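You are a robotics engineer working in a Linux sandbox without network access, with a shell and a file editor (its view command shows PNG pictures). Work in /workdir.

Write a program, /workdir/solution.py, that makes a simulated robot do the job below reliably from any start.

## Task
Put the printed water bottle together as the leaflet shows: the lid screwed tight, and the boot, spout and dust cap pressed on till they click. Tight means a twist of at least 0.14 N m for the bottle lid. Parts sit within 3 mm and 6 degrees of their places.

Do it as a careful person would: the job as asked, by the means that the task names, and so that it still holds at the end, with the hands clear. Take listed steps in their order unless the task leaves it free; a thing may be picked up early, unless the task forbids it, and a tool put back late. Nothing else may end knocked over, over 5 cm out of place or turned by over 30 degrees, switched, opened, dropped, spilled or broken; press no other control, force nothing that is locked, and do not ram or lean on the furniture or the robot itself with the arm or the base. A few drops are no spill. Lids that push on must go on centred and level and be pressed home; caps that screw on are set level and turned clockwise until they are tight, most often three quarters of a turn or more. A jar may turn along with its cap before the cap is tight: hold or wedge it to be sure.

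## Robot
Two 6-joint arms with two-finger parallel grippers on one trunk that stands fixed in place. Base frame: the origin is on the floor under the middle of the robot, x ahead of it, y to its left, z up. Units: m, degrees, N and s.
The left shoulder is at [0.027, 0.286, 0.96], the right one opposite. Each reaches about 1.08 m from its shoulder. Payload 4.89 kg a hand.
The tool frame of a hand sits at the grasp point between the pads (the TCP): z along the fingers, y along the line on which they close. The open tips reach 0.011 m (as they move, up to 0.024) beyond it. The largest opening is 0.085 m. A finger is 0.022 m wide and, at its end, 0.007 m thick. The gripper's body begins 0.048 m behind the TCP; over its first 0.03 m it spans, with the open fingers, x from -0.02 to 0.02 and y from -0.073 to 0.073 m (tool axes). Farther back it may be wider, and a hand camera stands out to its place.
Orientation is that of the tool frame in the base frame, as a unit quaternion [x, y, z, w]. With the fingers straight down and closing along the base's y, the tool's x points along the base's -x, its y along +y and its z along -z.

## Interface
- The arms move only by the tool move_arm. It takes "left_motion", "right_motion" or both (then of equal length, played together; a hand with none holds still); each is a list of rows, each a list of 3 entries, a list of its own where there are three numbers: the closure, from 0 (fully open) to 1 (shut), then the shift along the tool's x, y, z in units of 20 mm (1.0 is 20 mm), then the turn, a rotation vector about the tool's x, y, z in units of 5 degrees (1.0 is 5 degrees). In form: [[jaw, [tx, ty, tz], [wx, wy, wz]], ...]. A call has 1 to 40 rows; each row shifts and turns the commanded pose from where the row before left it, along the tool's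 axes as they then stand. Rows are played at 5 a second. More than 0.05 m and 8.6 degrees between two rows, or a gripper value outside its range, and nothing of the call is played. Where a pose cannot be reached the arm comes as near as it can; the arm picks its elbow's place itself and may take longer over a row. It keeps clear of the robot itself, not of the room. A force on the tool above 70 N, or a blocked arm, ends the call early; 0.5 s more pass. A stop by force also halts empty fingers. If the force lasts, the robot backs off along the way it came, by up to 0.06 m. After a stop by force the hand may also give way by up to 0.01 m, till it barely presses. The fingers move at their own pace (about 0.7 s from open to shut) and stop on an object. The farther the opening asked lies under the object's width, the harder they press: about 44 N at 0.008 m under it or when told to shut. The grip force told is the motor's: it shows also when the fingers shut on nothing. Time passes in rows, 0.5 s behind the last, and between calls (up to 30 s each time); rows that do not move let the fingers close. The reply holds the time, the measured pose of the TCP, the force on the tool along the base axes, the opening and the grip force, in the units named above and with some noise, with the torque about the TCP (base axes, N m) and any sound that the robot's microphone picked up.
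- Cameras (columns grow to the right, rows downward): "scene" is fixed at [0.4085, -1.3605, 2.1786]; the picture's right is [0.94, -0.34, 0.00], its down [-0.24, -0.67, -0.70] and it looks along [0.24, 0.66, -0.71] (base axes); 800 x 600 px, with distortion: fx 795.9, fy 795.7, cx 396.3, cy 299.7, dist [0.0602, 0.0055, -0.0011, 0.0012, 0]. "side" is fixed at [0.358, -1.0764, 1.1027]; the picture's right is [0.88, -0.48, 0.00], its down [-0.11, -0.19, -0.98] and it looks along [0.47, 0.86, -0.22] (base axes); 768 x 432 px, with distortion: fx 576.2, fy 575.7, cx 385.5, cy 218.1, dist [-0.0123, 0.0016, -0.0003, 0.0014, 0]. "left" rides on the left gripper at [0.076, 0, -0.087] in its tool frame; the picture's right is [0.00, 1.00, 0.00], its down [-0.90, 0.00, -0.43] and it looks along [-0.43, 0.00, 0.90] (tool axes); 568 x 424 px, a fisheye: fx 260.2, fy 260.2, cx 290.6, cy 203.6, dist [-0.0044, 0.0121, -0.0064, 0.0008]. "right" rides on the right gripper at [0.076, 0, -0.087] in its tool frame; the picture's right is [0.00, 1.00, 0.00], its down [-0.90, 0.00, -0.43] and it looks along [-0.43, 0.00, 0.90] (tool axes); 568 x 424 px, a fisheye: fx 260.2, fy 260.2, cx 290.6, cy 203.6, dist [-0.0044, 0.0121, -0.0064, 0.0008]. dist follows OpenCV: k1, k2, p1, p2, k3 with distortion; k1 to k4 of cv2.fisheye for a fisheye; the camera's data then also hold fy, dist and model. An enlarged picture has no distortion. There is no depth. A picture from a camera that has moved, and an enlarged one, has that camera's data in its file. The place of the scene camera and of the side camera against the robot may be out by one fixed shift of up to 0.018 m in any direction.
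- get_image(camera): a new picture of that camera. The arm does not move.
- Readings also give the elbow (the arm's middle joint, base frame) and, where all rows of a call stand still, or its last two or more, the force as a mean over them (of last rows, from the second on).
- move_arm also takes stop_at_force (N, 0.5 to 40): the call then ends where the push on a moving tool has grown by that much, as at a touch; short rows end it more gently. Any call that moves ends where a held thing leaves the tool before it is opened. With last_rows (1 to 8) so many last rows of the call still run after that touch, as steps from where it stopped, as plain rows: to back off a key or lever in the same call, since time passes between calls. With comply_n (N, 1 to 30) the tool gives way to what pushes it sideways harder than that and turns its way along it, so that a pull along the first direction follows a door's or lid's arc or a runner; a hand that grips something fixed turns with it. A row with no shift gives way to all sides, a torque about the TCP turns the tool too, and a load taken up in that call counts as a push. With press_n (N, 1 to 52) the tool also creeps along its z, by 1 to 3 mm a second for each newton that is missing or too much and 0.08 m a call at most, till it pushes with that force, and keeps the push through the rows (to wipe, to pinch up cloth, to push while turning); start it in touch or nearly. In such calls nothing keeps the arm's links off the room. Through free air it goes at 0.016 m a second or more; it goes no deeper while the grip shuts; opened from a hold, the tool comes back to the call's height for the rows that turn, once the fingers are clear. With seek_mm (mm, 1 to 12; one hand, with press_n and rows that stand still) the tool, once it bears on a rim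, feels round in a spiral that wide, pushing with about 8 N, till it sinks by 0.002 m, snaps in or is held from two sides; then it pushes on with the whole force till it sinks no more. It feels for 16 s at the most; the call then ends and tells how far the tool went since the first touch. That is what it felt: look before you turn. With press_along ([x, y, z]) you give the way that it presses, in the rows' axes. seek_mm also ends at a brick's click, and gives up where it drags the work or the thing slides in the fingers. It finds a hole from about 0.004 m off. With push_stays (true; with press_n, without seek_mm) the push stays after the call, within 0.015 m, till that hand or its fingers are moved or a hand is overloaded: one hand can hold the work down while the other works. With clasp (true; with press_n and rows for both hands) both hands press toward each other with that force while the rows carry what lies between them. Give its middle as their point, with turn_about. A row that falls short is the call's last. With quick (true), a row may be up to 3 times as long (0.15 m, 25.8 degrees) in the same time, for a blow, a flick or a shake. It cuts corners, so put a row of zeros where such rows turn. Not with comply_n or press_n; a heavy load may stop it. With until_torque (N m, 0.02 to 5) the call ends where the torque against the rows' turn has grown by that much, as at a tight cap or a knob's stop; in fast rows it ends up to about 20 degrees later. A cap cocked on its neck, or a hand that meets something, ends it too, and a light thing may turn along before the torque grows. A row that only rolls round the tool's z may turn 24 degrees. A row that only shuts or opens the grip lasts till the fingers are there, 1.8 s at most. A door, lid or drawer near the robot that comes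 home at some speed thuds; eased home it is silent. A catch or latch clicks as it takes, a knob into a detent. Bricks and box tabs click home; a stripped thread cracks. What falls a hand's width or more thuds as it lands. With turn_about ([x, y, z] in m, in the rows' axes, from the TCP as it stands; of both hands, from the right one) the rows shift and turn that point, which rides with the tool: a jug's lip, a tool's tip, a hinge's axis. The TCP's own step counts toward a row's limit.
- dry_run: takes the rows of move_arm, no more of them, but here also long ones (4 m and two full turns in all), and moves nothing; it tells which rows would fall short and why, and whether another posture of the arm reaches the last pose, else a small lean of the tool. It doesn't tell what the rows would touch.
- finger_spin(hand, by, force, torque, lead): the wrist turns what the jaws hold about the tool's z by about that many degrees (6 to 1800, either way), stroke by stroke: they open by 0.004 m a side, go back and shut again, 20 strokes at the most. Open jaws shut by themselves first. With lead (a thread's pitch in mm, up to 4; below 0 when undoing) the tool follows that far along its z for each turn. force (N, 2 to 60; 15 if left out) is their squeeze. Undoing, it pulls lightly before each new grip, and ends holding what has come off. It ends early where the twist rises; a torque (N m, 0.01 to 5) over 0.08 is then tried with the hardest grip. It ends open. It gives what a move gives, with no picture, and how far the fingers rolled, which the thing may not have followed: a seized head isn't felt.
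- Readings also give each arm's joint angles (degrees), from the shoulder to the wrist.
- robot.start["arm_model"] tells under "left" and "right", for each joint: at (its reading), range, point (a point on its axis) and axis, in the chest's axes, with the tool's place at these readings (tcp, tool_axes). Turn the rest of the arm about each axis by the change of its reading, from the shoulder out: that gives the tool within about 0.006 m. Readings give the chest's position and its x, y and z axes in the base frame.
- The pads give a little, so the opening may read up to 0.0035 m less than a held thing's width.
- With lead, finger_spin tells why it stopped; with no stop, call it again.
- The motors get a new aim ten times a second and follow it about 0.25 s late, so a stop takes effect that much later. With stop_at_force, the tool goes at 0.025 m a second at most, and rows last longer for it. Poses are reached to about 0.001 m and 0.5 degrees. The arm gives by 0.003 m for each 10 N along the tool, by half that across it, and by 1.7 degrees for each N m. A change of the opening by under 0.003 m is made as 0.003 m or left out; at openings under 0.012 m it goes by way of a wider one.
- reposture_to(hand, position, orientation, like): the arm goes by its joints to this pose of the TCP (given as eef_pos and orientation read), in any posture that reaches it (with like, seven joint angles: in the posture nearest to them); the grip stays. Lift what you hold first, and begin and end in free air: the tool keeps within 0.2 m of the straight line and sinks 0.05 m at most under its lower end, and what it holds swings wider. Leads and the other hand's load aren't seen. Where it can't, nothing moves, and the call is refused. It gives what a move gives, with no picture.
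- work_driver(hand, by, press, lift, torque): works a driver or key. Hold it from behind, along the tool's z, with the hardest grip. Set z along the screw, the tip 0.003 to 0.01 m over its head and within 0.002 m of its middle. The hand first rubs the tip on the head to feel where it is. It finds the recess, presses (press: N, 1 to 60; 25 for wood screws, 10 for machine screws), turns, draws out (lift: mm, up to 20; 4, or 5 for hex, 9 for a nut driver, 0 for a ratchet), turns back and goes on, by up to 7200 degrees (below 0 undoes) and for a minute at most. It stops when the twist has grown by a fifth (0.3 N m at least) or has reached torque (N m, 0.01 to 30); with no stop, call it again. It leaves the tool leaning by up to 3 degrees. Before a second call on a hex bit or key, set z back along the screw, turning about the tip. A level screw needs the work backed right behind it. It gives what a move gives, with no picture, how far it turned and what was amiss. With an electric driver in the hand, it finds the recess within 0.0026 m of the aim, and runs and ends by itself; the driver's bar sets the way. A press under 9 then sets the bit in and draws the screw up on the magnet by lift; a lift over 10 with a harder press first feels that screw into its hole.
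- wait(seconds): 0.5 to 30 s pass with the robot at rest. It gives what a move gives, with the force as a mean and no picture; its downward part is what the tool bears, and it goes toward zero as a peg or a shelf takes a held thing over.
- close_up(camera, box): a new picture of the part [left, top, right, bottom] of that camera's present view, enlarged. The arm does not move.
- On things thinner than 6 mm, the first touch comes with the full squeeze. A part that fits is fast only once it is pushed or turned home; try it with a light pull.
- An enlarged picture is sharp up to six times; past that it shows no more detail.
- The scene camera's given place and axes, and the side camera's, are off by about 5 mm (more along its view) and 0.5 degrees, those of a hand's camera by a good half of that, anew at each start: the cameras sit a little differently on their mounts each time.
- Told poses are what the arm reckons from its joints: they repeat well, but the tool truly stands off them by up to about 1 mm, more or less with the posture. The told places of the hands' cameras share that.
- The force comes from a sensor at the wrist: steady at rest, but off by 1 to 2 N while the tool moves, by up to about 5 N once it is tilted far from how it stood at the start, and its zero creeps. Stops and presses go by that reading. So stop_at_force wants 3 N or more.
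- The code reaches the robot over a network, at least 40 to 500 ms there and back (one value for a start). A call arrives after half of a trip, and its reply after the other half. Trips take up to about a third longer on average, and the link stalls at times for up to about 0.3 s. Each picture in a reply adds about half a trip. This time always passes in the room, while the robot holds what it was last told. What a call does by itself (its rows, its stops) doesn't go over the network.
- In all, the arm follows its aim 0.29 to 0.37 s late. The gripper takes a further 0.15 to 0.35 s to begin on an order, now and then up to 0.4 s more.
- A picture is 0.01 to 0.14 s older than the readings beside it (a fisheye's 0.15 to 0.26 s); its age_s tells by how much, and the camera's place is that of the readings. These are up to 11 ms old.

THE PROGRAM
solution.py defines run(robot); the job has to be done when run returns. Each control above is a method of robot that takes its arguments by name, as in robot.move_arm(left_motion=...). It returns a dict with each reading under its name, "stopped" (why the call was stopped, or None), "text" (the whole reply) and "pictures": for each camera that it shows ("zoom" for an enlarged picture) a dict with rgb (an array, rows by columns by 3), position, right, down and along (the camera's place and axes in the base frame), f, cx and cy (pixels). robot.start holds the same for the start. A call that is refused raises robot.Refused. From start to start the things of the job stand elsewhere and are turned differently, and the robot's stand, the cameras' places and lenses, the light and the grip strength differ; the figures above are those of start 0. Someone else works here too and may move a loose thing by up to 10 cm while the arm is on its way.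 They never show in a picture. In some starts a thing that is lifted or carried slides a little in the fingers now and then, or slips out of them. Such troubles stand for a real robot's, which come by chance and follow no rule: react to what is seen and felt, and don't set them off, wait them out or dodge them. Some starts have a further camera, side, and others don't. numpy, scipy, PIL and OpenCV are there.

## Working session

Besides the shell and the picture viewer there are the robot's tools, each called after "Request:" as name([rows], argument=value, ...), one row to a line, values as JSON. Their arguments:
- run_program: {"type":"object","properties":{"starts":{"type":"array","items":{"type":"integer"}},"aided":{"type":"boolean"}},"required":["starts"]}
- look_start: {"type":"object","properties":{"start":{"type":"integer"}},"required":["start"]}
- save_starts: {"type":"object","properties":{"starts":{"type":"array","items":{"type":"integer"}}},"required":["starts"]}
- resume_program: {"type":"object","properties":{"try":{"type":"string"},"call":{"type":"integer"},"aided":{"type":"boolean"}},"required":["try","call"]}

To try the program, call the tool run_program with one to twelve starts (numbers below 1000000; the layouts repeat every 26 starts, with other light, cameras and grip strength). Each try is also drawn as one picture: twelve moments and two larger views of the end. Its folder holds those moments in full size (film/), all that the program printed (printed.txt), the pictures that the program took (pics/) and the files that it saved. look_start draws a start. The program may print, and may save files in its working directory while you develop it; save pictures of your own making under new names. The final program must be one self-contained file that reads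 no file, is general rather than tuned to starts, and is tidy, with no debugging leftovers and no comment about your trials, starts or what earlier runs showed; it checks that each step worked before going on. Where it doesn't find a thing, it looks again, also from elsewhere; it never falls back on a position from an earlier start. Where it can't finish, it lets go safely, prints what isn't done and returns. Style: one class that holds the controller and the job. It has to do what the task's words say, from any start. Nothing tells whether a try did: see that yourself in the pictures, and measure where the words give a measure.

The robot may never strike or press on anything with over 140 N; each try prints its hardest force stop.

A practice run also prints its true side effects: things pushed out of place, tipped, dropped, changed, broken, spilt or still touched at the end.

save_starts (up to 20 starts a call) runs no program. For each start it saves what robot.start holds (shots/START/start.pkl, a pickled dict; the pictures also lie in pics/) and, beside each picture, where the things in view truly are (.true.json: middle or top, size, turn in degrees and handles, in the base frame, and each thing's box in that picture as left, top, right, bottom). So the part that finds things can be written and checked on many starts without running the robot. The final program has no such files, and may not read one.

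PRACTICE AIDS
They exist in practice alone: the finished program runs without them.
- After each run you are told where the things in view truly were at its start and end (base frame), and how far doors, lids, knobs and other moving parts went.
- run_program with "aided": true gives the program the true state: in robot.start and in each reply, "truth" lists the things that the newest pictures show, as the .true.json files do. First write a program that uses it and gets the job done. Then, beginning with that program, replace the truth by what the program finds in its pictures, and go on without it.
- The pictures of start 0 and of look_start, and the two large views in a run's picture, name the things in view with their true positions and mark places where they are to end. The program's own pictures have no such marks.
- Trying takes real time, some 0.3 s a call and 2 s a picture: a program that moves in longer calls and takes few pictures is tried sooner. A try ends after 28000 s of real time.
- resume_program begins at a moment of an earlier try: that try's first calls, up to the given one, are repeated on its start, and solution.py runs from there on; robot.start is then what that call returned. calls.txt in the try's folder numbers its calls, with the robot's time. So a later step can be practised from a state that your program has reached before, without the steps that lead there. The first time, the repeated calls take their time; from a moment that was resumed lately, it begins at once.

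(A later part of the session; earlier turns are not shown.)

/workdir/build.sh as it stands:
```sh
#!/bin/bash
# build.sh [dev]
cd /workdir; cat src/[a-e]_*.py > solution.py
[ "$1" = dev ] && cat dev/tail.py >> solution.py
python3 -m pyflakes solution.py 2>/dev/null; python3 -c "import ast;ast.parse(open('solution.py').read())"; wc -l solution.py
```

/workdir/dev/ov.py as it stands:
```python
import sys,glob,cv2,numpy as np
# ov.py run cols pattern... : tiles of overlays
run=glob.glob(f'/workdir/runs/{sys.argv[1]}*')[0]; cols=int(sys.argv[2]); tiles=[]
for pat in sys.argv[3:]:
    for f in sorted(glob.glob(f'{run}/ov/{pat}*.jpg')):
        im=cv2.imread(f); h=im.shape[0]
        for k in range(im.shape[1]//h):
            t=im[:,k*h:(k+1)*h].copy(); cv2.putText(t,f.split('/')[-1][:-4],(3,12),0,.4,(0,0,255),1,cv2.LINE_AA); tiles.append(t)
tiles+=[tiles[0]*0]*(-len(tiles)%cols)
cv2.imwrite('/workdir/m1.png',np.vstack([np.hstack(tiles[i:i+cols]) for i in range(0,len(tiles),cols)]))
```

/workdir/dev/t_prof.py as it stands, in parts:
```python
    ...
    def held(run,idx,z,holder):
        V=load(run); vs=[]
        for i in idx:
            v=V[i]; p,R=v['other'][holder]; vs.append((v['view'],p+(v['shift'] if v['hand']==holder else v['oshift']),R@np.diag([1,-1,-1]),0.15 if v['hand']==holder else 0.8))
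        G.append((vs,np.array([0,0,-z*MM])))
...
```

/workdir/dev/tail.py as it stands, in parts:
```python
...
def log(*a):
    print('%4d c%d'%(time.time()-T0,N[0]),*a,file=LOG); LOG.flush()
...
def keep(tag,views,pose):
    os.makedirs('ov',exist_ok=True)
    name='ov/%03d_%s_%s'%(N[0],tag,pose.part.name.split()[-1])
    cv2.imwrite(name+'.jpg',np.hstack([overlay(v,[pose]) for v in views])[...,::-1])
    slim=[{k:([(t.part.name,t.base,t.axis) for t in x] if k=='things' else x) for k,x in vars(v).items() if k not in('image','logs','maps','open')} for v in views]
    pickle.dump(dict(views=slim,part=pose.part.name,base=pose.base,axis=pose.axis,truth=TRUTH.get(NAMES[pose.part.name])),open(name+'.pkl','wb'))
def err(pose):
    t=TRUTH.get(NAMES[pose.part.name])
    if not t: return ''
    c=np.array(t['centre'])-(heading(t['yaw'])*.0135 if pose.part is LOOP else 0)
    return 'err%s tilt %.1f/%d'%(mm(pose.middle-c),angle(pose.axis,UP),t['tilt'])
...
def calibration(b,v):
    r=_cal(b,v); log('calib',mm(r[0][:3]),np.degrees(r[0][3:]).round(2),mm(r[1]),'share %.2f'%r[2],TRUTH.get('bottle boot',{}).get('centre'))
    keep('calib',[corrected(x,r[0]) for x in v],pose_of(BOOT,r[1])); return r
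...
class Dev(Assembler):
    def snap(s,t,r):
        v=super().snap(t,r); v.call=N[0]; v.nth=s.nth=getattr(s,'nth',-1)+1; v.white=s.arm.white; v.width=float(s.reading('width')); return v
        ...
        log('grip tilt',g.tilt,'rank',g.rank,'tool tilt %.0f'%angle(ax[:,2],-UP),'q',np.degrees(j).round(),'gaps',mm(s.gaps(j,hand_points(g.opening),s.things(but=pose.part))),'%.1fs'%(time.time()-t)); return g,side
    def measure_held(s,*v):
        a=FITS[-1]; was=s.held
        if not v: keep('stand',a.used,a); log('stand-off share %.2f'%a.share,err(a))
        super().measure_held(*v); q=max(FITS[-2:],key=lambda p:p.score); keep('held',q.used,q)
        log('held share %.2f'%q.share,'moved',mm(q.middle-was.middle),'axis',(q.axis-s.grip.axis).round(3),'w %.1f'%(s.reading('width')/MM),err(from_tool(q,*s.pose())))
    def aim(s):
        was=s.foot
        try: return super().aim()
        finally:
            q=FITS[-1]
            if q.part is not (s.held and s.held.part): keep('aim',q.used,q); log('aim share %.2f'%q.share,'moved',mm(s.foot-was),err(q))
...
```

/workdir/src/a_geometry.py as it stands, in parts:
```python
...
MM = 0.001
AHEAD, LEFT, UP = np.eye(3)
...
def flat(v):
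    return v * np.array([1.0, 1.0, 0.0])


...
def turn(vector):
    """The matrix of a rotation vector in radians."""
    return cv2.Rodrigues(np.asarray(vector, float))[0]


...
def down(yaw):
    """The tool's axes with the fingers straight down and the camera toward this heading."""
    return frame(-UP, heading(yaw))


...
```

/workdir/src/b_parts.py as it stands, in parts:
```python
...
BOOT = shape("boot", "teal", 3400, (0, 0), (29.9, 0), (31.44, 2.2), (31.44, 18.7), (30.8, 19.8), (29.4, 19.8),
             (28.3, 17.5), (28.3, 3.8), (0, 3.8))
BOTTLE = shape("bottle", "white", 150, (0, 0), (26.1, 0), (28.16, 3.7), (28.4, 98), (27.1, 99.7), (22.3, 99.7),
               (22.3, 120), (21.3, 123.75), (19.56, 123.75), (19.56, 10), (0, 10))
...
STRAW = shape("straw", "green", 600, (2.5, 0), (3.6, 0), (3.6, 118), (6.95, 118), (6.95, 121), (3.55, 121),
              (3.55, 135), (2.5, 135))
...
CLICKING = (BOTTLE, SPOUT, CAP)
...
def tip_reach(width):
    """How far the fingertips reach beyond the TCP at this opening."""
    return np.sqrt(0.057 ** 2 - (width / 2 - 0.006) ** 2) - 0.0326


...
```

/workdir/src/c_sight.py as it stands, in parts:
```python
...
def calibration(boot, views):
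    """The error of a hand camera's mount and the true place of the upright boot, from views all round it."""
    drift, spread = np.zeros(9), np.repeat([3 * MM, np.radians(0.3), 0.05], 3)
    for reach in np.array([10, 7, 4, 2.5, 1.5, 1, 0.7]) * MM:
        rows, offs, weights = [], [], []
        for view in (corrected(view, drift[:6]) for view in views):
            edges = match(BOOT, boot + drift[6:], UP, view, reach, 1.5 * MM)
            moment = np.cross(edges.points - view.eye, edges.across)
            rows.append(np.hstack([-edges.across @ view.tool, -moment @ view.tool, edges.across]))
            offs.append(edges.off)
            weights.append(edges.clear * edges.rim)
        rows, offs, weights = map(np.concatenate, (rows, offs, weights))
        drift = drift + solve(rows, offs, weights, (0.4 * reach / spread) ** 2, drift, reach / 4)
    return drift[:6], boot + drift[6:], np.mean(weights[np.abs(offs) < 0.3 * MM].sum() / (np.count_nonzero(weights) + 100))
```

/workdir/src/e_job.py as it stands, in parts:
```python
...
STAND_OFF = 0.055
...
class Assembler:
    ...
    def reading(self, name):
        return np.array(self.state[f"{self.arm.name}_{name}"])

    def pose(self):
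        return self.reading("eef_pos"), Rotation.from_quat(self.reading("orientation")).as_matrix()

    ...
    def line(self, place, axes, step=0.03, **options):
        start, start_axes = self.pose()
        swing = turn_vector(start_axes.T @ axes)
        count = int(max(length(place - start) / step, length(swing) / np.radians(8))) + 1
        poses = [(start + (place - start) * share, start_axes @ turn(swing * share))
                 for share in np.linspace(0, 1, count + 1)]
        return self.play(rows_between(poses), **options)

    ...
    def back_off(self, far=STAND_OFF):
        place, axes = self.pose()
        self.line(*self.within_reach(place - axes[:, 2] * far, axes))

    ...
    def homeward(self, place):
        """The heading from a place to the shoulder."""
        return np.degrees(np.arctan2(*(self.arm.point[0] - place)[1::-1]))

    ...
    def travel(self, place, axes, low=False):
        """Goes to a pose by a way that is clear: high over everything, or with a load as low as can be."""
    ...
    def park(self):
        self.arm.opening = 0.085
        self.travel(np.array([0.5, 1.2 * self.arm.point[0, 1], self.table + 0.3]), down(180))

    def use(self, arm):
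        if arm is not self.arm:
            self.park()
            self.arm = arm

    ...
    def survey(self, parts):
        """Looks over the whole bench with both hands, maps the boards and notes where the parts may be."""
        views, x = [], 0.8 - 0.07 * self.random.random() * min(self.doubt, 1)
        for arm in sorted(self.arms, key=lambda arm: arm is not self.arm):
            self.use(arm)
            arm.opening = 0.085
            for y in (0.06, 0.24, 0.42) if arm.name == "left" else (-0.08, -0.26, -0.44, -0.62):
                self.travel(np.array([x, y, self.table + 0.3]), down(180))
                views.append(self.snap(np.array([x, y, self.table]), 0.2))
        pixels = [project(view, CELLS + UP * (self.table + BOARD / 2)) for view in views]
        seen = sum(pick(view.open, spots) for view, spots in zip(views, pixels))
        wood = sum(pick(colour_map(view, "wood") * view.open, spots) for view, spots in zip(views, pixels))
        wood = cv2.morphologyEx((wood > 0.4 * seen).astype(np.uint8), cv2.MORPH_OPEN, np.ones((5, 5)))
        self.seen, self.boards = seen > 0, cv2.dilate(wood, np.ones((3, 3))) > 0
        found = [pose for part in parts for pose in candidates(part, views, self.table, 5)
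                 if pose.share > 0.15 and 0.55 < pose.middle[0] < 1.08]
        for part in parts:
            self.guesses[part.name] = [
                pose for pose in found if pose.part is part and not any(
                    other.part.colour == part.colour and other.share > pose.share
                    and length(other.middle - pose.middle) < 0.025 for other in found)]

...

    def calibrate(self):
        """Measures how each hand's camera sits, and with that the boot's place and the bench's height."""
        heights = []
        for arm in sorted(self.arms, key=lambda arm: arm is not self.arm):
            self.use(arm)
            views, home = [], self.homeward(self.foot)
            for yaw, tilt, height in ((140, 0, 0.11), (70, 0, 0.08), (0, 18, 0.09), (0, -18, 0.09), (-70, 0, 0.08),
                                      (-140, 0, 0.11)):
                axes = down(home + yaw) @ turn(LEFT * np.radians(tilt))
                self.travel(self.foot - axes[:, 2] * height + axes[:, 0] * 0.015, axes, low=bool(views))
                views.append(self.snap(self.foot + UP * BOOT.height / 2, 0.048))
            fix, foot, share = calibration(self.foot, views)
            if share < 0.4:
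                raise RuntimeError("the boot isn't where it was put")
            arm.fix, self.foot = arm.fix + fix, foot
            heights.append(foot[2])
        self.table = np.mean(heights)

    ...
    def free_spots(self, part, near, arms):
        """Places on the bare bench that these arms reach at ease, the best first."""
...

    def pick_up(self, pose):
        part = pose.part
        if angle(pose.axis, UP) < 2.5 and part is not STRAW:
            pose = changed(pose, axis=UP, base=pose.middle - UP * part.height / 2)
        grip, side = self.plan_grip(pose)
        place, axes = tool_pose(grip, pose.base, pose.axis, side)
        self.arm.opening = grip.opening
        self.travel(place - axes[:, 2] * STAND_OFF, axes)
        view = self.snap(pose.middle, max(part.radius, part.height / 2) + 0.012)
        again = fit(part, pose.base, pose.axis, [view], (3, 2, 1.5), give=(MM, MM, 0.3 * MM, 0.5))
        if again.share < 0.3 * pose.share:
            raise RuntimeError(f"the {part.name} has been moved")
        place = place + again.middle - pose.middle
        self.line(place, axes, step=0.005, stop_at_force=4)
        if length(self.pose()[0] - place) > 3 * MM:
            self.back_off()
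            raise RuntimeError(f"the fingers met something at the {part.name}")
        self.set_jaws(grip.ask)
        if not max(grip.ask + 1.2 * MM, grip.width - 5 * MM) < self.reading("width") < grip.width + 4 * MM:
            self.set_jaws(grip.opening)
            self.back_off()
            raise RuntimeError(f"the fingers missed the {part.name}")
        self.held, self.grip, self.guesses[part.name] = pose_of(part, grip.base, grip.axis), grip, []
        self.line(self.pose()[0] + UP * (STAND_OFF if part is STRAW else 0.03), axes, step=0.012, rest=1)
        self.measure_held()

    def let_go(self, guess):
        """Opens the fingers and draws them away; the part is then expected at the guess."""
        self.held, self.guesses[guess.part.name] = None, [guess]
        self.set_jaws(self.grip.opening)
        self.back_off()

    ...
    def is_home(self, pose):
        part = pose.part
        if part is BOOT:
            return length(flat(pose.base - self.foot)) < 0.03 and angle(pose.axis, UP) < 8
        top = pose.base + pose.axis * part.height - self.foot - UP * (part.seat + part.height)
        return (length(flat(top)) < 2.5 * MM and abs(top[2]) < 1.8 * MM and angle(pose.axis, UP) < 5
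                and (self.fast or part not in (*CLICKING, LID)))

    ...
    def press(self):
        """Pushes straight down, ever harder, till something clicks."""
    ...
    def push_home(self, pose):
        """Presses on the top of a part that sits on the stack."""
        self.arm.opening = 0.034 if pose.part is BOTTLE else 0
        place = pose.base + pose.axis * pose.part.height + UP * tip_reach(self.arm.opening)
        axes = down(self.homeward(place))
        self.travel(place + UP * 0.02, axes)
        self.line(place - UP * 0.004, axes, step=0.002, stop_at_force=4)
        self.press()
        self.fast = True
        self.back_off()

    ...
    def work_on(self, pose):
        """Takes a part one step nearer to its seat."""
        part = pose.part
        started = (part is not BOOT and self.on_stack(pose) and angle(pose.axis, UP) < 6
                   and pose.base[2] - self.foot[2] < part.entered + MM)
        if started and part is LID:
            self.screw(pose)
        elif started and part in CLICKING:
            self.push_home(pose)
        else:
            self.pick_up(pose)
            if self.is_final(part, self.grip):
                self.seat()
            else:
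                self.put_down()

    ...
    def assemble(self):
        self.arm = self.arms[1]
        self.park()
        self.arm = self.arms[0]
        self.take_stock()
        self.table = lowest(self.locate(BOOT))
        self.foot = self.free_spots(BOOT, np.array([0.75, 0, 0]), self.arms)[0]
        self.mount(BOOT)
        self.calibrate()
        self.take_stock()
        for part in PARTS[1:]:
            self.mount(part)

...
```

View /workdir/m1.png

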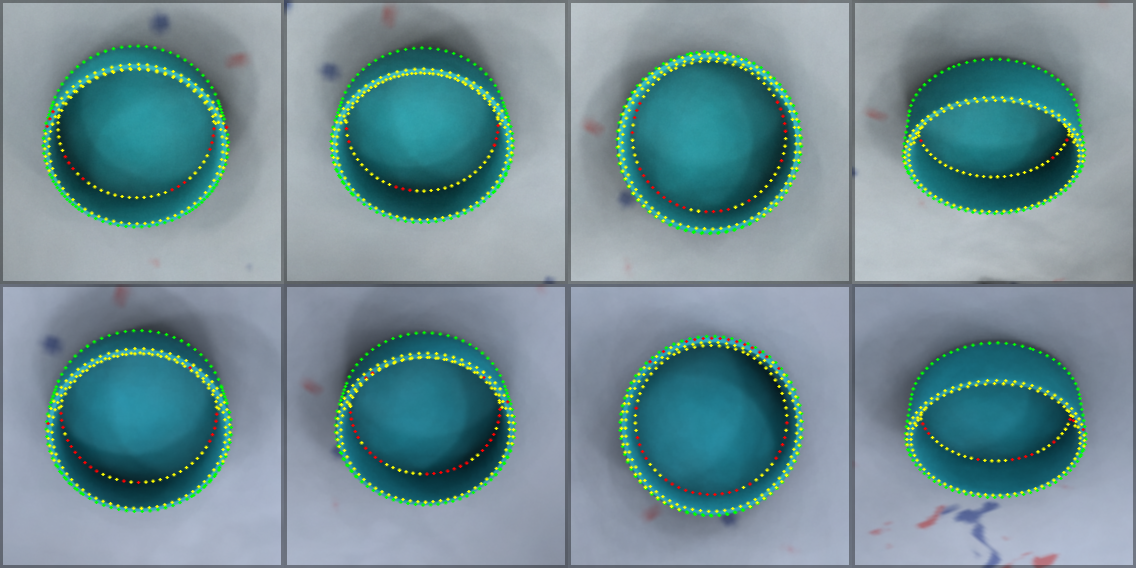

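```bash
cd /workdir; python3 - <<'E'
p='src/e_job.py'; s=open(p).read()
a=s.index('    def calibrate(self):'); b=s.index('    def measure_held(')
s=s[:a]+'''    def feel_table(self):
        """The height of the bench beside the boot, as the shut fingers feel it."""
        self.arm.opening = 0
        place = self.free_spots(None, self.foot, [self.arm])[0] + UP * tip_reach(0)
        axes = down(self.homeward(place))
        self.travel(place + UP * 0.015, axes)
        if not self.line(place - UP * 0.012, axes, step=0.002, stop_at_force=4):
            raise RuntimeError("the bench isn't where it seems to be")
        height = self.pose()[0][2] - tip_reach(0)
        self.back_off()
        return height

    def calibrate(self):
        """Measures the height of the bench, how the hand's camera sits, and with that the boot's place."""
        self.table = self.arm.table = self.feel_table()
        self.foot, views = flat(self.foot) + UP * self.table, []
        self.arm.opening = 0.085
        for yaw, tilt, height in ((0, 20, 0.08), (130, 0, 0.05), (70, 0, 0.2), (0, -20, 0.08), (-50, 0, 0.05),
                                  (-110, 0, 0.2)):
            axes = down(self.homeward(self.foot) + yaw) @ turn(LEFT * np.radians(tilt))
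            self.travel(self.foot - axes[:, 2] * height, axes, low=True)
            views.append(self.snap(self.foot + UP * BOOT.height / 2, 0.048))
        fix, foot, share = calibration(self.foot, views)
        if share < 0.4:
            raise RuntimeError("the boot isn't where it was put")
        self.arm.fix, self.foot = self.arm.fix + fix, foot

'''+s[b:]
s=s.replace('''        self.calibrate()
''','''        for arm in sorted(self.arms, key=lambda arm: arm is not self.arm):
            self.use(arm)
            self.calibrate()
''')
s=s.replace('''    def pick_up(self, pose):
        part = pose.part
''','''    def grasp(self, pose):
        part = pose.part
''')
s=s.replace('''        self.line(self.pose()[0] + UP * (STAND_OFF if part is STRAW else 0.03), axes, step=0.012, rest=1)
        self.measure_held()
''','''
    def lift(self):
        place, axes = self.pose()
        self.line(place + UP * (STAND_OFF if self.held.part is STRAW else 0.03), axes, step=0.012, rest=1)
        if self.held.part is not BOOT:          # which goes out of round in the fingers
            self.measure_held()
''')
s=s.replace('''        elif started and part in CLICKING:
            self.push_home(pose)
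        else:
            self.pick_up(pose)
''','''        elif started and part is BOTTLE:
            self.grasp(pose)
            self.press()
            self.let_go(pose)
        elif started and part in CLICKING:
            self.push_home(pose)
        else:
            self.grasp(pose)
            self.lift()
''')
s=s.replace("self.arm.opening = 0.034 if pose.part is BOTTLE else 0\n","self.arm.opening = 0\n")
s=s.replace("abs(top[2]) < 1.8 * MM and","-6 * MM < top[2] < (6 if part is BOTTLE else 2) * MM and")
open(p,'w').write(s)
p='src/c_sight.py'; s=open(p).read()
s=s.replace("np.repeat([3 * MM, np.radians(0.3), 0.05], 3)","np.repeat([3 * MM, np.radians(0.3), 0.05, 0.01 * MM], (3, 3, 2, 1))")
s=s.replace("np.mean(weights[np.abs(offs) < 0.3 * MM].sum() / (np.count_nonzero(weights) + 100))","weights[np.abs(offs) < 0.4 * MM].sum() / (np.count_nonzero(weights) + 100)")
open(p,'w').write(s)
p='dev/tail.py'; s=open(p).read()
s=s.replace("        if not v: keep('stand',a.used,a); log('stand-off share %.2f'%a.share,err(a))\n","")
s=s.replace("    def aim(s):","""    def grasp(s,pose):
        try: super().grasp(pose)
        finally:
            a=FITS[-1]; keep('stand',a.used,a); log('stand-off share %.2f'%a.share,err(a),'w %.1f'%(s.reading('width')/MM))
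    def aim(s):""")
open(p,'w').write(s)
E
./build.sh dev
```

```text
1218 solution.py
```

Request:
run_program(starts=[26,3,11], aided=true)

```text
start 26: the program ran to its end; ended at 76 s after 41 calls; force stops 0; side effects: none; picture: runs/031_start26/film.png
truly, at the start (base frame, m): bottle boot middle [0.86, -0.106, 0.75], turned -6.0 degrees; carry loop middle [0.891, 0.109, 0.76], turned -83.0 degrees; sealing ring middle [0.869, 0.297, 0.758], turned -83.0 degrees; drinking straw middle [0.873, -0.38, 0.815], turned -88.0 degrees; printed bottle middle [0.879, 0.21, 0.81], turned -83.0 degrees; bottle lid middle [0.827, -0.263, 0.758], turned -111.0 degrees; drinking spout middle [0.903, -0.298, 0.763], turned 81.0 degrees; dust cap middle [0.927, -0.537, 0.766], turned -15.0 degrees; bottle parts board middle [0.881, 0.196, 0.748], turned -83.0 degrees; small yellow t-shirt middle [0.747, 0.508, 0.775], its own corners (two of the hem, then the upper outer ends) [[0.669, 0.501, 0.745], [0.741, 0.511, 0.745], [0.798, 0.407, 0.745], [0.693, 0.583, 0.745]], the middle of its top edge [0.832, 0.483, 0.749], 21% lying open; lid parts board middle [0.874, -0.404, 0.764], turned -88.0 degrees; shirt tote middle [0.852, 0.495, 0.77], turned -90.0 degrees; small green t-shirt middle [0.956, 0.502, 0.776], its own corners (two of the hem, then the upper outer ends) [[0.938, 0.494, 0.765], [0.959, 0.488, 0.745], [0.975, 0.562, 0.745], [0.98, 0.398, 0.752]], the middle of its top edge [1.018, 0.498, 0.745], 20% lying open
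truly, at the end (base frame, m): bottle boot middle [0.747, -0.002, 0.75], turned 20.0 degrees; carry loop middle [0.891, 0.109, 0.76], turned -83.0 degrees; sealing ring middle [0.869, 0.297, 0.758], turned -83.0 degrees; drinking straw middle [0.873, -0.38, 0.815], turned -88.0 degrees; printed bottle middle [0.879, 0.21, 0.81], turned -83.0 degrees; bottle lid middle [0.827, -0.263, 0.758], turned -111.0 degrees; drinking spout middle [0.903, -0.298, 0.763], turned 81.0 degrees; dust cap middle [0.927, -0.537, 0.766], turned -15.0 degrees; small yellow t-shirt middle [0.747, 0.508, 0.775], its own corners (two of the hem, then the upper outer ends) [[0.669, 0.501, 0.745], [0.741, 0.511, 0.745], [0.798, 0.407, 0.745], [0.693, 0.583, 0.745]], the middle of its top edge [0.832, 0.483, 0.749], 21% lying open
Not done: bottle, carry loop, sealing ring, lid, straw, spout, dust cap, because a place is out of reach.

start 3: the program ran to its end; ended at 599 s after 352 calls; force stops 0; side effects: none; picture: runs/031_start3/film.png
truly, at the start (base frame, m): bottle boot middle [0.866, -0.005, 0.75], turned 32.0 degrees; carry loop middle [0.887, 0.219, 0.76], turned -91.0 degrees; sealing ring middle [0.892, 0.409, 0.758], turned -91.0 degrees; drinking straw middle [0.863, -0.273, 0.815], turned -87.0 degrees; printed bottle middle [0.856, 0.333, 0.776], turned 19.0 degrees; bottle lid middle [0.897, -0.194, 0.761], turned 142.0 degrees; drinking spout middle [0.88, -0.32, 0.763], turned -47.0 degrees; dust cap middle [0.904, -0.395, 0.769], turned 48.0 degrees; small yellow t-shirt middle [0.747, 0.608, 0.775], its own corners (two of the hem, then the upper outer ends) [[0.669, 0.601, 0.745], [0.741, 0.611, 0.745], [0.798, 0.507, 0.745], [0.693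, 0.683, 0.745]], the middle of its top edge [0.832, 0.583, 0.749], 21% lying open; bottle parts board middle [0.889, 0.307, 0.748], turned -91.0 degrees
truly, at the end (base frame, m): bottle boot middle [0.728, -0.003, 0.75], turned 63.0 degrees; carry loop middle [0.728, -0.016, 0.848], turned -89.0 degrees; sealing ring middle [0.728, -0.003, 0.855], turned 122.0 degrees; drinking straw middle [0.79, -0.161, 0.746], turned -76.0 degrees; printed bottle middle [0.728, -0.003, 0.806], turned -173.0 degrees; bottle lid middle [0.728, -0.003, 0.871], turned 132.0 degrees; drinking spout middle [0.88, -0.32, 0.763], turned -47.0 degrees; dust cap middle [0.904, -0.395, 0.769], turned 48.0 degrees; small yellow t-shirt middle [0.747, 0.608, 0.775], its own corners (two of the hem, then the upper outer ends) [[0.669, 0.601, 0.745], [0.741, 0.611, 0.745], [0.798, 0.507, 0.745], [0.693, 0.683, 0.745]], the middle of its top edge [0.832, 0.583, 0.749], 21% lying open
the fingers missed the boot; trying again
the straw doesn't go in; trying again
there is no room for the fingers at the straw; trying again
there is no room for the fingers at the straw; trying again
there is no room for the fingers at the straw; trying again
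there is no room for the fingers at the straw; trying again
there is no room for the fingers at the straw; trying again
there is no room for the fingers at the straw; trying again
there is no room for the fingers at the straw; trying again
there is no room for the fingers at the straw; trying again
there is no room for the fingers at the straw; trying again
there is no room for the fingers at the straw; trying again
there is no room for the fingers at the straw; trying again
Not done: straw, spout, dust cap, because the straw doesn't get to its place (there is no room for the fingers at the straw).

start 11: the program ran to its end; ended at 553 s after 264 calls; force stops 0; side effects: none; picture: runs/031_start11/film.png
truly, at the start (base frame, m): bottle boot middle [0.868, 0.006, 0.75], turned -5.0 degrees; carry loop middle [0.885, 0.219, 0.76], turned -78.0 degrees; sealing ring middle [0.846, 0.405, 0.758], turned -78.0 degrees; drinking straw middle [0.893, -0.277, 0.815], turned -91.0 degrees; printed bottle middle [0.843, 0.313, 0.776], turned -139.0 degrees; bottle lid middle [0.842, -0.174, 0.758], turned -138.0 degrees; drinking spout middle [0.877, -0.373, 0.763], turned 82.0 degrees; dust cap middle [0.887, -0.447, 0.767], turned 131.0 degrees; small yellow t-shirt middle [0.747, 0.608, 0.775], its own corners (two of the hem, then the upper outer ends) [[0.669, 0.601, 0.745], [0.741, 0.611, 0.745], [0.798, 0.507, 0.745], [0.693, 0.683, 0.745]], the middle of its top edge [0.832, 0.583, 0.749], 21% lying open; bottle parts board middle [0.867, 0.305, 0.748], turned -78.0 degrees; shirt tote middle [0.852, 0.595, 0.77], turned -90.0 degrees; lid parts board middle [0.893, -0.301, 0.764], turned -91.0 degrees; small green t-shirt middle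 [0.956, 0.602, 0.776], its own corners (two of the hem, then the upper outer ends) [[0.939, 0.594, 0.765], [0.959, 0.588, 0.745], [0.975, 0.662, 0.745], [0.98, 0.498, 0.752]], the middle of its top edge [1.019, 0.598, 0.745], 20% lying open
truly, at the end (base frame, m): bottle boot middle [0.742, 0.009, 0.75], turned 140.0 degrees; carry loop middle [0.885, 0.219, 0.76], turned -78.0 degrees; sealing ring middle [0.846, 0.405, 0.758], turned -78.0 degrees; drinking straw middle [0.893, -0.277, 0.815], turned -91.0 degrees; printed bottle middle [0.843, 0.313, 0.776], turned -139.0 degrees; bottle lid middle [0.842, -0.174, 0.758], turned -138.0 degrees; drinking spout middle [0.877, -0.373, 0.763], turned 82.0 degrees; dust cap middle [0.887, -0.447, 0.767], turned 131.0 degrees; small yellow t-shirt middle [0.747, 0.608, 0.775], its own corners (two of the hem, then the upper outer ends) [[0.669, 0.601, 0.745], [0.741, 0.611, 0.745], [0.798, 0.507, 0.745], [0.693, 0.683, 0.745]], the middle of its top edge [0.832, 0.583, 0.749], 21% lying open
Not done: bottle, carry loop, sealing ring, lid, straw, spout, dust cap, because a place is out of reach.
```

```bash
cd /workdir; for s in 26 3 11; do tail -1 runs/031_start$s/log.txt; done; grep -v "^ *[0-9]* c[0-9]*     " runs/031_start3/log.txt | cut -c1-150 | sed 's/stopped in row \([0-9]*\) (.* hand): the force.*/STOP/; s/{.stop_at_force.: 4}/g/' | head -135
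```

```text
  80 c41 end clock 75.6
 797 c352 end clock 599.4
 594 c264 end clock 553.1
  29 c16 survey
  40 c20 look boot right OK 2 (868.3 -5.2 755.3) share 0.56 err(2.3 -0.2 5.3) tilt 11.1/0 
  40 c20 == boot
  47 c24 look boot right OK 2 (868.6 -4.8 754.8) share 0.56 err(2.6 0.2 4.8) tilt 9.1/0 
  47 c24 grip tilt 0 rank 0 tool tilt 9 q [ 19.  64.  47. 119.  85. -36.] gaps (11.7 73.9) 0.4s
  53 c27    . g (841.8 9.1 776.5) F [-1.1, 1.1, 0.8] Tz -0.02 w 28.2  
  57 c30 stand-off share 0.69 err(-26.5 47.8 4.5) tilt 8.9/0 w 28.2
  57 c30 !! the fingers missed the boot; trying again
  64 c34 look boot right OK 2 (896.0 -53.7 759.2) share 0.53 err(1.0 -0.7 9.2) tilt 37.6/0 
  64 c34 grip tilt 20 rank 0 tool tilt 18 q [ 17.  62.  54. 131. 100.  35.] gaps (13.8 47.6) 0.5s
  71 c37    . g (874.6 -78.5 778.6) F [0.0, 0.9, -0.7] Tz -0.05 w 28.5  
  73 c38 stand-off share 0.26 err(4.0 -0.1 8.1) tilt 37.7/2 w 3.2
  75 c39 put_down
  81 c41    . g (755.2 -31.8 793.5) F [-0.6, 0.2, 3.2] Tz 0.09 w 3.2 STOP
  84 c43    at (748.0 -2.0 749.8)
  90 c47 look boot right OK 2 (727.8 -4.2 754.9) share 0.58 err(1.8 -0.2 4.9) tilt 7.0/0 
  96 c49    . g (728.5 -174.4 764.3) F [-0.3, 0.9, 0.3] Tz 0.0 w 0.0 STOP
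 118 c62 calib (0.4 1.7 2.1) [-0.03  0.28 -0.42] (726.2 -3.5 740.2) share 0.90 [0.726, -0.004, 0.75]
 130 c65    . g (739.7 165.4 764.3) F [0.0, -0.3, 0.4] Tz 0.02 w 0.0 STOP
 153 c78 calib (-0.8 1.8 0.6) [-0.07  0.07  0.17] (726.8 -4.3 740.2) share 0.84 [0.726, -0.004, 0.75]
 179 c93 survey
 179 c93 == bottle
 191 c98 look bottle left OK 2 (856.5 332.5 776.1) share 0.85 err(0.5 -0.5 0.1) tilt 91.2/90 
 192 c98 grip tilt -60 rank 0 tool tilt 31 q [  6.  68.  38.  91. 118. -60.] gaps (21.2 17.4) 0.8s
 199 c101    . g (865.2 308.9 779.0) F [2.6, -0.7, -0.1] Tz 0.19 w 78.4  
 202 c102 stand-off share 0.85 err(0.7 -0.2 0.6) tilt 91.0/90 w 54.4
 205 c104 held share 0.75 moved (0.6 0.3 0.2) axis [ 0.004 -0.004 -0.007] w 54.4 err(0.7 0.2 0.2) tilt 90.8/90
 205 c104 put_down
 218 c106    . g (749.5 205.0 828.8) F [3.6, 1.9, 2.0] Tz -0.07 w 54.4 STOP
 220 c108    at (752.0 206.0 802.1)
 228 c112 look bottle left OK 2 (752.8 205.0 802.0) share 0.79 err(0.8 0.0 -0.0) tilt 0.3/0 
 228 c112 grip tilt 0 rank 0 tool tilt 0 q [  7.  39.  79. 118.  90.   7.] gaps (106.3 79.9) 0.1s
 234 c115    . g (753.1 204.6 864.2) F [0.0, -0.1, -0.3] Tz 0.02 w 66.6  
 235 c116 stand-off share 0.82 err(1.1 -0.2 0.0) tilt 0.3/0 w 43.5
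 239 c118 held share 0.86 moved (-0.1 -0.4 1.4) axis [ 0.006 -0.008  0.   ] w 43.5 err(0.9 -0.4 -1.7) tilt 0.5/0
 252 c123 held share 0.64 moved (-0.4 1.2 0.9) axis [-0.018 -0.007  0.   ] w 43.5 err(1.3 0.1 -2.5) tilt 1.4/0
 252 c123 aim share 0.96 moved (-0.2 -0.0 -0.7) err(0.6 -0.3 -0.6) tilt 0.0/0
 256 c124    . g (725.6 -3.1 889.2) F [0.7, -0.2, -1.0] Tz 0.02 w 43.5  
 260 c125    . g (725.7 -3.0 880.2) F [0.9, -0.5, -2.1] Tz -0.01 w 43.5 STOP
 260 c125 lower False (-0.4 -0.2 14.5)
 274 c131 held share 0.55 moved (0.3 -1.1 0.4) axis [-0.026 -0.003  0.   ] w 43.5 err(1.1 0.3 -2.5) tilt 0.4/1
 274 c131 aim share 0.97 moved (-0.2 -0.3 0.4) err(0.4 0.4 -0.2) tilt 0.0/0
 278 c132    . g (724.6 -4.0 889.3) F [0.4, -0.1, -1.6] Tz 0.0 w 43.5  
 285 c133    . g (724.8 -4.1 870.0) F [1.0, -0.6, -0.5] Tz 0.0 w 43.5 STOP
 285 c133 lower True (0.3 0.6 3.5)
 290 c134    . {'press_n': 14} (725.5 -4.3 869.4) F [0.8, 0.6, 12.2] Tz 0.0 w 43.5  
 295 c135    . {'press_n': 26} (726.2 -4.3 869.0) F [1.4, 1.5, 24.6] Tz 0.0 w 43.5  
 300 c136    . {'press_n': 37} (727.0 -3.8 866.9) F [-1.5, 4.9, 35.7] Tz 0.0 w 43.5  snap
 303 c137    . {'press_n': 2} (726.0 -4.0 867.0) F [2.4, 0.7, 2.9] Tz 0.03 w 43.2  
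 315 c143 look bottle left OK 2 (727.0 -4.3 802.0) share 0.60 err(1.0 -0.3 -4.0) tilt 0.7/0 vs seat (-0.0 0.7 -3.8)
 315 c143 == carry loop
 322 c147 look carry loop left OK 2 (888.5 232.4 756.5) share 0.89 err(1.3 -0.1 -3.5) tilt 0.8/0 
 322 c147 grip tilt 0 rank 0 tool tilt 0 q [  4.  62.  50. 112.  90. -71.] gaps (9.2 44.3) 0.0s
 329 c150    . g (888.5 230.2 774.5) F [0.4, -0.1, -0.6] Tz 0.04 w 70.1  
 331 c151 stand-off share 0.89 err(1.3 -1.7 -2.8) tilt 0.8/0 w 57.0
 334 c153 held share 0.86 moved (1.4 0.3 -2.6) axis [ 0.003 -0.012  0.   ] w 57.0 err(0.7 -1.0 0.1) tilt 0.3/0
 346 c158 held share 0.82 moved (0.1 -1.2 0.0) axis [-0.001 -0.012  0.   ] w 57.0 err(1.4 0.2 0.1) tilt 0.1/0
 346 c158 aim share 0.64 moved (1.0 0.4 0.6) err(1.4 -0.3 0.3) tilt 0.0/0
 349 c159    . g (729.6 -3.1 890.1) F [-0.3, 0.3, -0.4] Tz 0.02 w 57.0  
 360 c164    . g (729.0 -3.6 863.0) F [0.6, 0.4, 0.2] Tz 0.0 w 57.0 STOP
 360 c164 lower True (0.0 -0.5 103.8)
 369 c170 look carry loop left OK 2 (727.0 -4.2 847.9) share 0.77 err(1.1 -0.4 -0.1) tilt 0.5/0 vs seat (-0.3 0.0 -0.6)
 369 c170 == sealing ring
 376 c174 look sealing ring left OK 2 (891.7 408.6 758.2) share 0.99 err(-0.3 -0.4 0.2) tilt 1.1/0 
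 376 c174 grip tilt 0 rank 0 tool tilt 0 q [ -7.  59.  55. 114.  90.  -7.] gaps (8.7 19.0) 0.2s
 382 c177    . g (892.5 385.0 781.0) F [0.6, 0.0, 0.5] Tz 0.0 w 19.8  
 384 c178 stand-off share 0.97 err(0.3 0.6 -0.8) tilt 0.1/0 w 6.1
 388 c180 held share 0.90 moved (-0.2 -0.4 -1.4) axis [-0.009 -0.015  0.   ] w 6.1 err(0.5 0.4 0.4) tilt 0.9/0
 402 c185 held share 0.98 moved (-0.0 0.8 -0.3) axis [-0.012 -0.017  0.   ] w 6.1 err(0.9 -0.2 0.9) tilt 0.3/0
 402 c185 aim share 0.61 moved (-0.2 -0.2 0.2) err(1.2 -0.4 0.6) tilt 0.0/0
 405 c186    . g (704.7 -13.1 895.5) F [0.4, 0.4, -0.6] Tz 0.03 w 6.1  
 411 c189    . g (704.6 -13.2 893.2) F [-0.2, -0.1, 0.3] Tz 0.01 w 6.1 STOP
 411 c189 lower True (-0.5 -0.3 128.1)
 424 c195 look sealing ring left OK 2 (727.6 -4.8 854.7) share 0.87 err(0.6 0.2 -0.3) tilt 0.7/0 vs seat (0.5 -0.4 -0.6)
 424 c195 == lid
 438 c200 look lid right OK 2 (898.2 -193.5 759.8) share 0.67 err(1.2 0.5 -1.2) tilt 1.1/0 
 438 c200 grip tilt 0 rank 0 tool tilt 0 q [  6.  65.  43. 109.  90. -24.] gaps (6.3 18.1) 0.1s
 445 c203    . g (898.2 -193.5 771.6) F [-0.3, 0.2, 0.0] Tz -0.01 w 72.3  
 446 c204 stand-off share 0.64 err(1.8 1.7 -2.0) tilt 0.2/0 w 55.7
 450 c206 held share 0.49 moved (-0.3 -0.4 0.6) axis [ 0.015 -0.003  0.   ] w 55.7 err(1.5 1.3 -1.0) tilt 0.8/0
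 463 c211 held share 0.61 moved (0.3 0.2 -0.4) axis [ 0.011 -0.     0.   ] w 55.7 err(0.5 0.8 -0.4) tilt 0.1/1
 463 c211 aim share 0.54 moved (-0.5 0.9 0.1) err(0.7 0.5 0.7) tilt 0.0/0
 465 c212    . g (726.4 -2.8 897.0) F [-0.3, 0.6, 0.7] Tz 0.0 w 55.7  
 475 c217    . g (726.0 -3.0 889.5) F [0.0, -0.1, 0.9] Tz -0.01 w 55.7 STOP
 475 c217 lower True (-0.5 0.4 124.3)
 485 c223 look lid right OK 2 (725.0 -4.2 879.1) share 0.69 err(-0.0 0.8 0.1) tilt 0.3/0 vs seat (-1.8 -0.8 7.7)
 492 c225    . g (725.3 -4.2 889.6) F [0.1, -0.1, 0.8] Tz 0.0 w 72.3  
 502 c231    . {'press_n': 30} (725.8 -4.0 886.7) F [-3.6, -0.7, 23.4] Tz -0.05 w 55.0  pop
 511 c232    . {'press_n': 30, 'until_torque': 0.25} (725.6 -4.0 876.6) F [-0.3, 0.0, 2.0] Tz 0.0 w 54.1 stopped in row 14 (right hand): the torque gr
 515 c233    . {'press_n': 2} (725.7 -4.0 876.6) F [0.8, -0.6, 2.8] Tz 0.02 w 54.1  
 517 c234    . {} (725.7 -3.8 875.5) F [-0.1, -0.1, -0.6] Tz 0.02 w 72.0  snap
 526 c239 look lid right OK 2 (726.2 -3.5 877.7) share 0.68 err(0.2 0.5 -0.3) tilt 0.3/0 vs seat (-0.6 0.1 6.3)
 533 c241    . g (726.5 -3.1 888.2) F [-0.7, -0.2, 0.2] Tz 0.0 w 72.0  
 544 c247    . {'press_n': 30} (726.9 -3.2 883.4) F [-1.3, -0.9, 21.2] Tz 0.03 w 54.7  pop
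 576 c248    . {'press_n': 30, 'until_torque': 0.25} (727.5 -2.5 875.7) F [-3.1, -1.8, 28.1] Tz 0.09 w 54.1  
 581 c249    . {'press_n': 2} (727.2 -3.1 875.9) F [1.6, -0.1, 2.0] Tz 0.07 w 54.1  
 584 c250    . {} (726.3 -3.4 874.7) F [0.9, 0.2, -0.2] Tz 0.0 w 72.0  snap
 588 c252    . g (726.1 -3.1 884.2) F [-0.4, -1.3, -0.2] Tz 0.0 w 72.0  
 594 c254    . {'press_n': 30} (727.1 -2.8 881.1) F [-1.6, -1.3, 24.7] Tz 0.01 w 54.4  
 617 c255    . {'press_n': 30, 'until_torque': 0.25} (728.7 -2.2 876.6) F [0.1, 0.4, 1.2] Tz -0.03 w 54.4 stopped in row 33 (right hand): the torque g
 620 c256    . {'press_n': 2} (728.7 -2.1 876.6) F [-0.1, 0.0, 2.3] Tz 0.0 w 54.4  
 632 c262 look lid right OK 2 (728.3 -2.7 871.2) share 0.70 err(0.3 0.3 0.2) tilt 0.3/0 vs seat (1.6 0.8 -0.2)
 632 c262 == straw
 641 c266 look straw right OK 2 (863.8 -272.4 814.5) share 0.61 err(0.8 0.6 -0.5) tilt 0.4/0 
 641 c266 grip tilt 0 rank 0 tool tilt 0 q [  1.  50.  55. 105.  90.   1.] gaps (120.9 78.5) 0.1s
 647 c269    . g (864.9 -271.7 893.0) F [-0.7, -0.9, 0.7] Tz 0.0 w 24.3  
 649 c270 stand-off share 0.65 err(2.2 0.2 -1.5) tilt 0.4/0 w 7.0
 653 c272 held share 0.70 moved (-5.6 -0.6 -0.6) axis [0.114 0.007 0.006] w 7.0 err(8.0 0.4 0.9) tilt 6.9/0
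 664 c277 held share 0.52 moved (2.1 0.3 -0.6) axis [0.088 0.003 0.004] w 7.0 err(2.7 5.4 -0.4) tilt 2.0/8
 665 c277 aim share 0.69 moved (1.7 1.1 -0.3) err(0.4 0.6 0.1) tilt 0.0/0
 667 c278    . g (729.3 1.3 1032.8) F [-0.2, -1.1, 0.8] Tz 0.01 w 7.0  
 672 c281    . g (729.5 0.3 1022.3) F [0.1, -0.3, 1.4] Tz 0.01 w 7.0 STOP
 672 c281 lower False (0.2 0.2 136.7)
 684 c287 held share 0.55 moved (4.4 -0.1 0.8) axis [ 0.008 -0.004  0.   ] w 7.0 err(1.3 0.8 -0.2) tilt 4.6/6
 684 c287 aim share 0.70 moved (-0.0 0.1 -0.4) err(0.4 0.7 -0.3) tilt 0.0/0
 687 c288    . g (729.5 -1.9 1033.2) F [-0.1, 0.2, 0.4] Tz 0.0 w 7.0  
 693 c291    . g (729.7 -1.9 1030.0) F [0.2, -0.1, 1.1] Tz 0.01 w 7.0 STOP
 693 c291 lower False (0.3 -0.0 144.0)
 704 c297 held share 0.51 moved (-3.1 0.0 0.1) axis [0.064 0.003 0.002] w 7.0 err(2.0 4.9 -0.5) tilt 3.4/1
 704 c297 aim share 0.65 moved (0.0 -0.2 -0.8) err(0.4 0.5 -1.1) tilt 0.0/0
 706 c298    . g (729.0 0.2 1032.1) F [-0.9, 0.3, 0.2] Tz 0.01 w 7.0  
 712 c302    . g (729.4 0.3 1029.5) F [0.4, 0.2, 1.1] Tz 0.01 w 7.0 STOP
 712 c302 lower False (0.2 0.1 144.2)
 714 c303 !! the straw doesn't go in; trying again
 714 c303 put_down
 722 c305    . g (730.4 -173.2 885.4) F [0.4, -0.3, 1.8] Tz 0.01 w 7.0 STOP
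 724 c307    at (728.0 -174.0 807.7)
 729 c311 look straw right OK 2 (790.6 -159.5 744.9) share 0.91 err(0.6 1.5 -1.1) tilt 88.2/88 
 729 c311 stand-off share 0.91 err(0.6 1.5 -1.1) tilt 88.2/88 w 85.1
 729 c311 !! there is no room for the fingers at the straw; trying again
 736 c315 look straw right OK 2 (790.6 -160.2 745.8) share 0.94 err(0.6 0.8 -0.2) tilt 88.6/88 
 736 c315 stand-off share 0.94 err(0.6 0.8 -0.2) tilt 88.6/88 w 85.1
 736 c315 !! there is no room for the fingers at the straw; trying again
 743 c319 look straw right OK 2 (790.9 -160.0 745.0) share 0.93 err(0.9 1.0 -1.0) tilt 88.5/88 
 743 c319 stand-off share 0.93 err(0.9 1.0 -1.0) tilt 88.5/88 w 85.1
```

```bash
cd /workdir; tail -12 runs/031_start26/log.txt | cut -c1-170; echo; grep -v "^ *[0-9]* c[0-9]*     " runs/031_start11/log.txt | cut -c1-150 | sed 's/stopped in row \([0-9]*\) (.* hand): the force.*/STOP/; s/{.stop_at_force.: 4}/g/' | head -50
```

```text
  38 c20 == boot
  44 c24 look boot right OK 2 (859.2 -107.3 746.9) share 0.75 err(-0.8 -1.3 -3.1) tilt 3.0/0 
  44 c24 grip tilt 0 rank 0 tool tilt 3 q [ 14.  67.  40. 104.  88.  10.] gaps (8.7 71.4) 0.2s
  51 c27    . {'stop_at_force': 4} (857.9 -78.6 769.9) F [0.5, -0.3, 0.2] Tz 0.0 w 28.6  
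  52 c28 stand-off share 0.95 err(-0.4 -0.5 -2.5) tilt 2.5/1 w 3.7
  54 c29 put_down
  61 c31    . {'stop_at_force': 4} (732.4 22.9 771.1) F [-0.5, 0.1, 1.0] Tz -0.01 w 3.1 stopped in row 8 (right hand): the force on the tool changed by as much as  
  64 c33    at (748.0 -2.0 746.3)
  70 c37 look boot right OK 2 (747.0 -3.0 747.5) share 0.72 err(-0.0 -1.0 -2.5) tilt 3.2/0 vs seat (-1.6 -0.9 1.2)
  75 c39    . {'stop_at_force': 4} (832.7 -149.7 763.1) F [-0.2, 0.0, 0.8] Tz 0.0 w 0.0 stopped in row 9 (right hand): the force on the tool changed by as much as  
  77 c40 !! Not done: bottle, carry loop, sealing ring, lid, straw, spout, dust cap, because a place is out of reach.
  80 c41 end clock 75.6

  32 c16 survey
  46 c21 look boot left OK 2 (870.4 8.8 751.2) share 0.58 err(2.4 2.8 1.2) tilt 32.2/0 
  46 c21 == boot
  54 c25 look boot left OK 2 (870.4 8.8 751.3) share 0.58 err(2.4 2.8 1.3) tilt 32.4/0 
  55 c25 grip tilt 10 rank 0 tool tilt 22 q [ 23.  64.  54. 139.  98.  20.] gaps (18.4 49.7) 0.6s
  61 c28    . g (859.0 -21.2 771.0) F [1.6, 1.4, -0.9] Tz -0.07 w 28.0  
  63 c29 stand-off share 0.41 err(2.5 1.4 0.2) tilt 32.4/3 w 4.0
  66 c30 put_down
  71 c32    . g (735.2 -29.2 785.4) F [0.4, 0.7, 0.3] Tz 0.02 w 3.5 STOP
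  75 c34    at (748.0 -2.0 736.8)
  81 c38 look boot left OK 2 (734.4 0.4 750.1) share 0.52 err(1.4 2.4 0.1) tilt 12.6/0 
  82 c38 grip tilt 0 rank 0 tool tilt 13 q [ 18.  49.  77. 128.  78. -84.] gaps (19.3 110.3) 0.8s
  90 c41    . g (710.7 10.1 772.6) F [0.0, 0.1, 0.1] Tz -0.01 w 28.0  
  91 c42 stand-off share 0.62 err(-0.6 -1.6 -0.7) tilt 12.5/1 w 4.0
  93 c43 put_down
 100 c45    . g (732.5 -27.0 778.2) F [0.3, 0.5, 0.1] Tz -0.01 w 4.0 STOP
 103 c47    at (748.0 -2.0 736.8)
 110 c51 look boot left OK 2 (745.1 1.4 749.3) share 0.53 err(1.1 2.4 -0.7) tilt 9.7/0 vs seat (-3.0 1.8 12.6)
 110 c51 grip tilt 0 rank 0 tool tilt 10 q [ 19.  50.  76. 128.  81. -74.] gaps (19.0 119.3) 0.4s
 118 c54    . g (719.3 5.9 771.3) F [-0.2, 0.2, -0.3] Tz 0.01 w 27.5  
 119 c55 stand-off share 0.44 err(0.0 -1.1 -1.5) tilt 9.7/1 w 3.5
 122 c56 put_down
 129 c58    . g (733.3 -27.3 775.9) F [0.2, 0.0, 0.4] Tz 0.02 w 3.5 STOP
 132 c60    at (748.0 -2.0 736.8)
 149 c68 look boot left NONE 4 (747.0 1.4 750.4) share 0.26 err(2.0 2.4 0.4) tilt 23.8/0 vs seat (3.0 3.5 14.4)
 174 c83 survey
 183 c87 look boot right OK 2 (745.4 -3.5 749.1) share 0.50 err(0.4 -2.5 -0.9) tilt 12.5/0 vs seat (-2.3 0.7 12.5)
 184 c87 grip tilt 0 rank 0 tool tilt 13 q [ 19.  50.  77. 132.  79. -49.] gaps (18.8 88.6) 0.6s
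 190 c90    . g (719.1 2.4 772.7) F [0.2, -0.3, -0.1] Tz 0.0 w 28.5  
 191 c91 stand-off share 0.57 err(0.6 0.8 -0.8) tilt 12.5/1 w 4.0
 194 c92 put_down
 200 c94    . g (733.3 22.6 778.8) F [0.3, -0.1, 1.0] Tz 0.01 w 3.5 STOP
 203 c96    at (748.0 -2.0 736.8)
 211 c100 look boot right OK 2 (747.1 -5.8 750.0) share 0.54 err(1.1 -1.8 -0.0) tilt 25.6/0 vs seat (3.4 -3.7 14.1)
 211 c100 grip tilt 0 rank 0 tool tilt 26 q [ 27.  52.  82. 157. 101.  23.] gaps (16.9 111.0) 0.6s
 219 c103    . g (736.8 22.5 770.7) F [0.0, 0.2, 0.8] Tz -0.02 w 28.5  
 221 c104 stand-off share 0.29 err(2.7 1.0 -1.0) tilt 25.6/3 w 4.0
 224 c105 put_down
 231 c107    . g (732.7 23.4 783.3) F [-0.5, -0.1, 0.8] Tz 0.02 w 4.0 STOP
 234 c109    at (748.0 -2.0 736.8)
 253 c117 look boot right NONE 4 (736.8 -5.8 748.0) share 0.35 err(-0.2 -1.8 -2.0) tilt 9.4/0 vs seat (-11.4 -2.2 11.3)
 283 c132 survey
 308 c141 look boot right NONE 4 (739.4 -4.8 748.4) share 0.30 err(2.4 -0.8 -1.6) tilt 8.2/0 vs seat (-9.4 -1.7 11.7)
 326 c149 look boot right NONE 4 (846.8 -174.4 731.6) share 0.19 err(109.8 -170.4 -18.4) tilt 10.1/0 
 353 c164 survey
 362 c169 look boot right OK 2 (737.5 -6.1 748.8) share 0.52 err(0.5 -2.1 -1.2) tilt 10.9/0 vs seat (-10.2 -2.2 12.1)
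 363 c169 grip tilt 0 rank 0 tool tilt 11 q [ 18.  54.  68. 127.  81. 105.] gaps (18.8 90.4) 0.7s
 372 c172    . g (763.1 -8.1 772.4) F [0.1, -0.4, -0.2] Tz 0.0 w 28.5  
 374 c173 stand-off share 0.17 err(0.2 1.9 -1.2) tilt 10.8/1 w 4.0
 377 c174 put_down
```

```bash
cd /workdir; python3 dev/ov.py 031_start3 4 143 147 158_aim 185_aim 211_aim 272 277_held 277_aim 123_held; grep -n "" runs/031_start3/calls.txt | sed -n '225,250p' | cut -c1-80
```

```text
225:225 392.9 s move_arm
226:226 394.0 s move_arm
227:227 395.1 s move_arm
228:228 396.2 s move_arm
229:229 397.3 s move_arm
230:230 398.8 s move_arm
231:231 400.2 s move_arm
232:232 403.6 s move_arm
233:233 405.1 s move_arm
234:234 406.4 s move_arm
235:235 407.5 s move_arm
236:236 410.4 s move_arm
237:237 410.4 s close_up
238:238 413.4 s move_arm
239:239 413.5 s close_up
240:240 418.6 s move_arm
241:241 421.1 s move_arm
242:242 422.2 s move_arm
243:243 423.3 s move_arm
244:244 424.4 s move_arm
245:245 425.5 s move_arm
246:246 427.0 s move_arm
247:247 428.5 s move_arm
248:248 436.6 s move_arm
249:249 438.0 s move_arm
250:250 439.5 s move_arm
```

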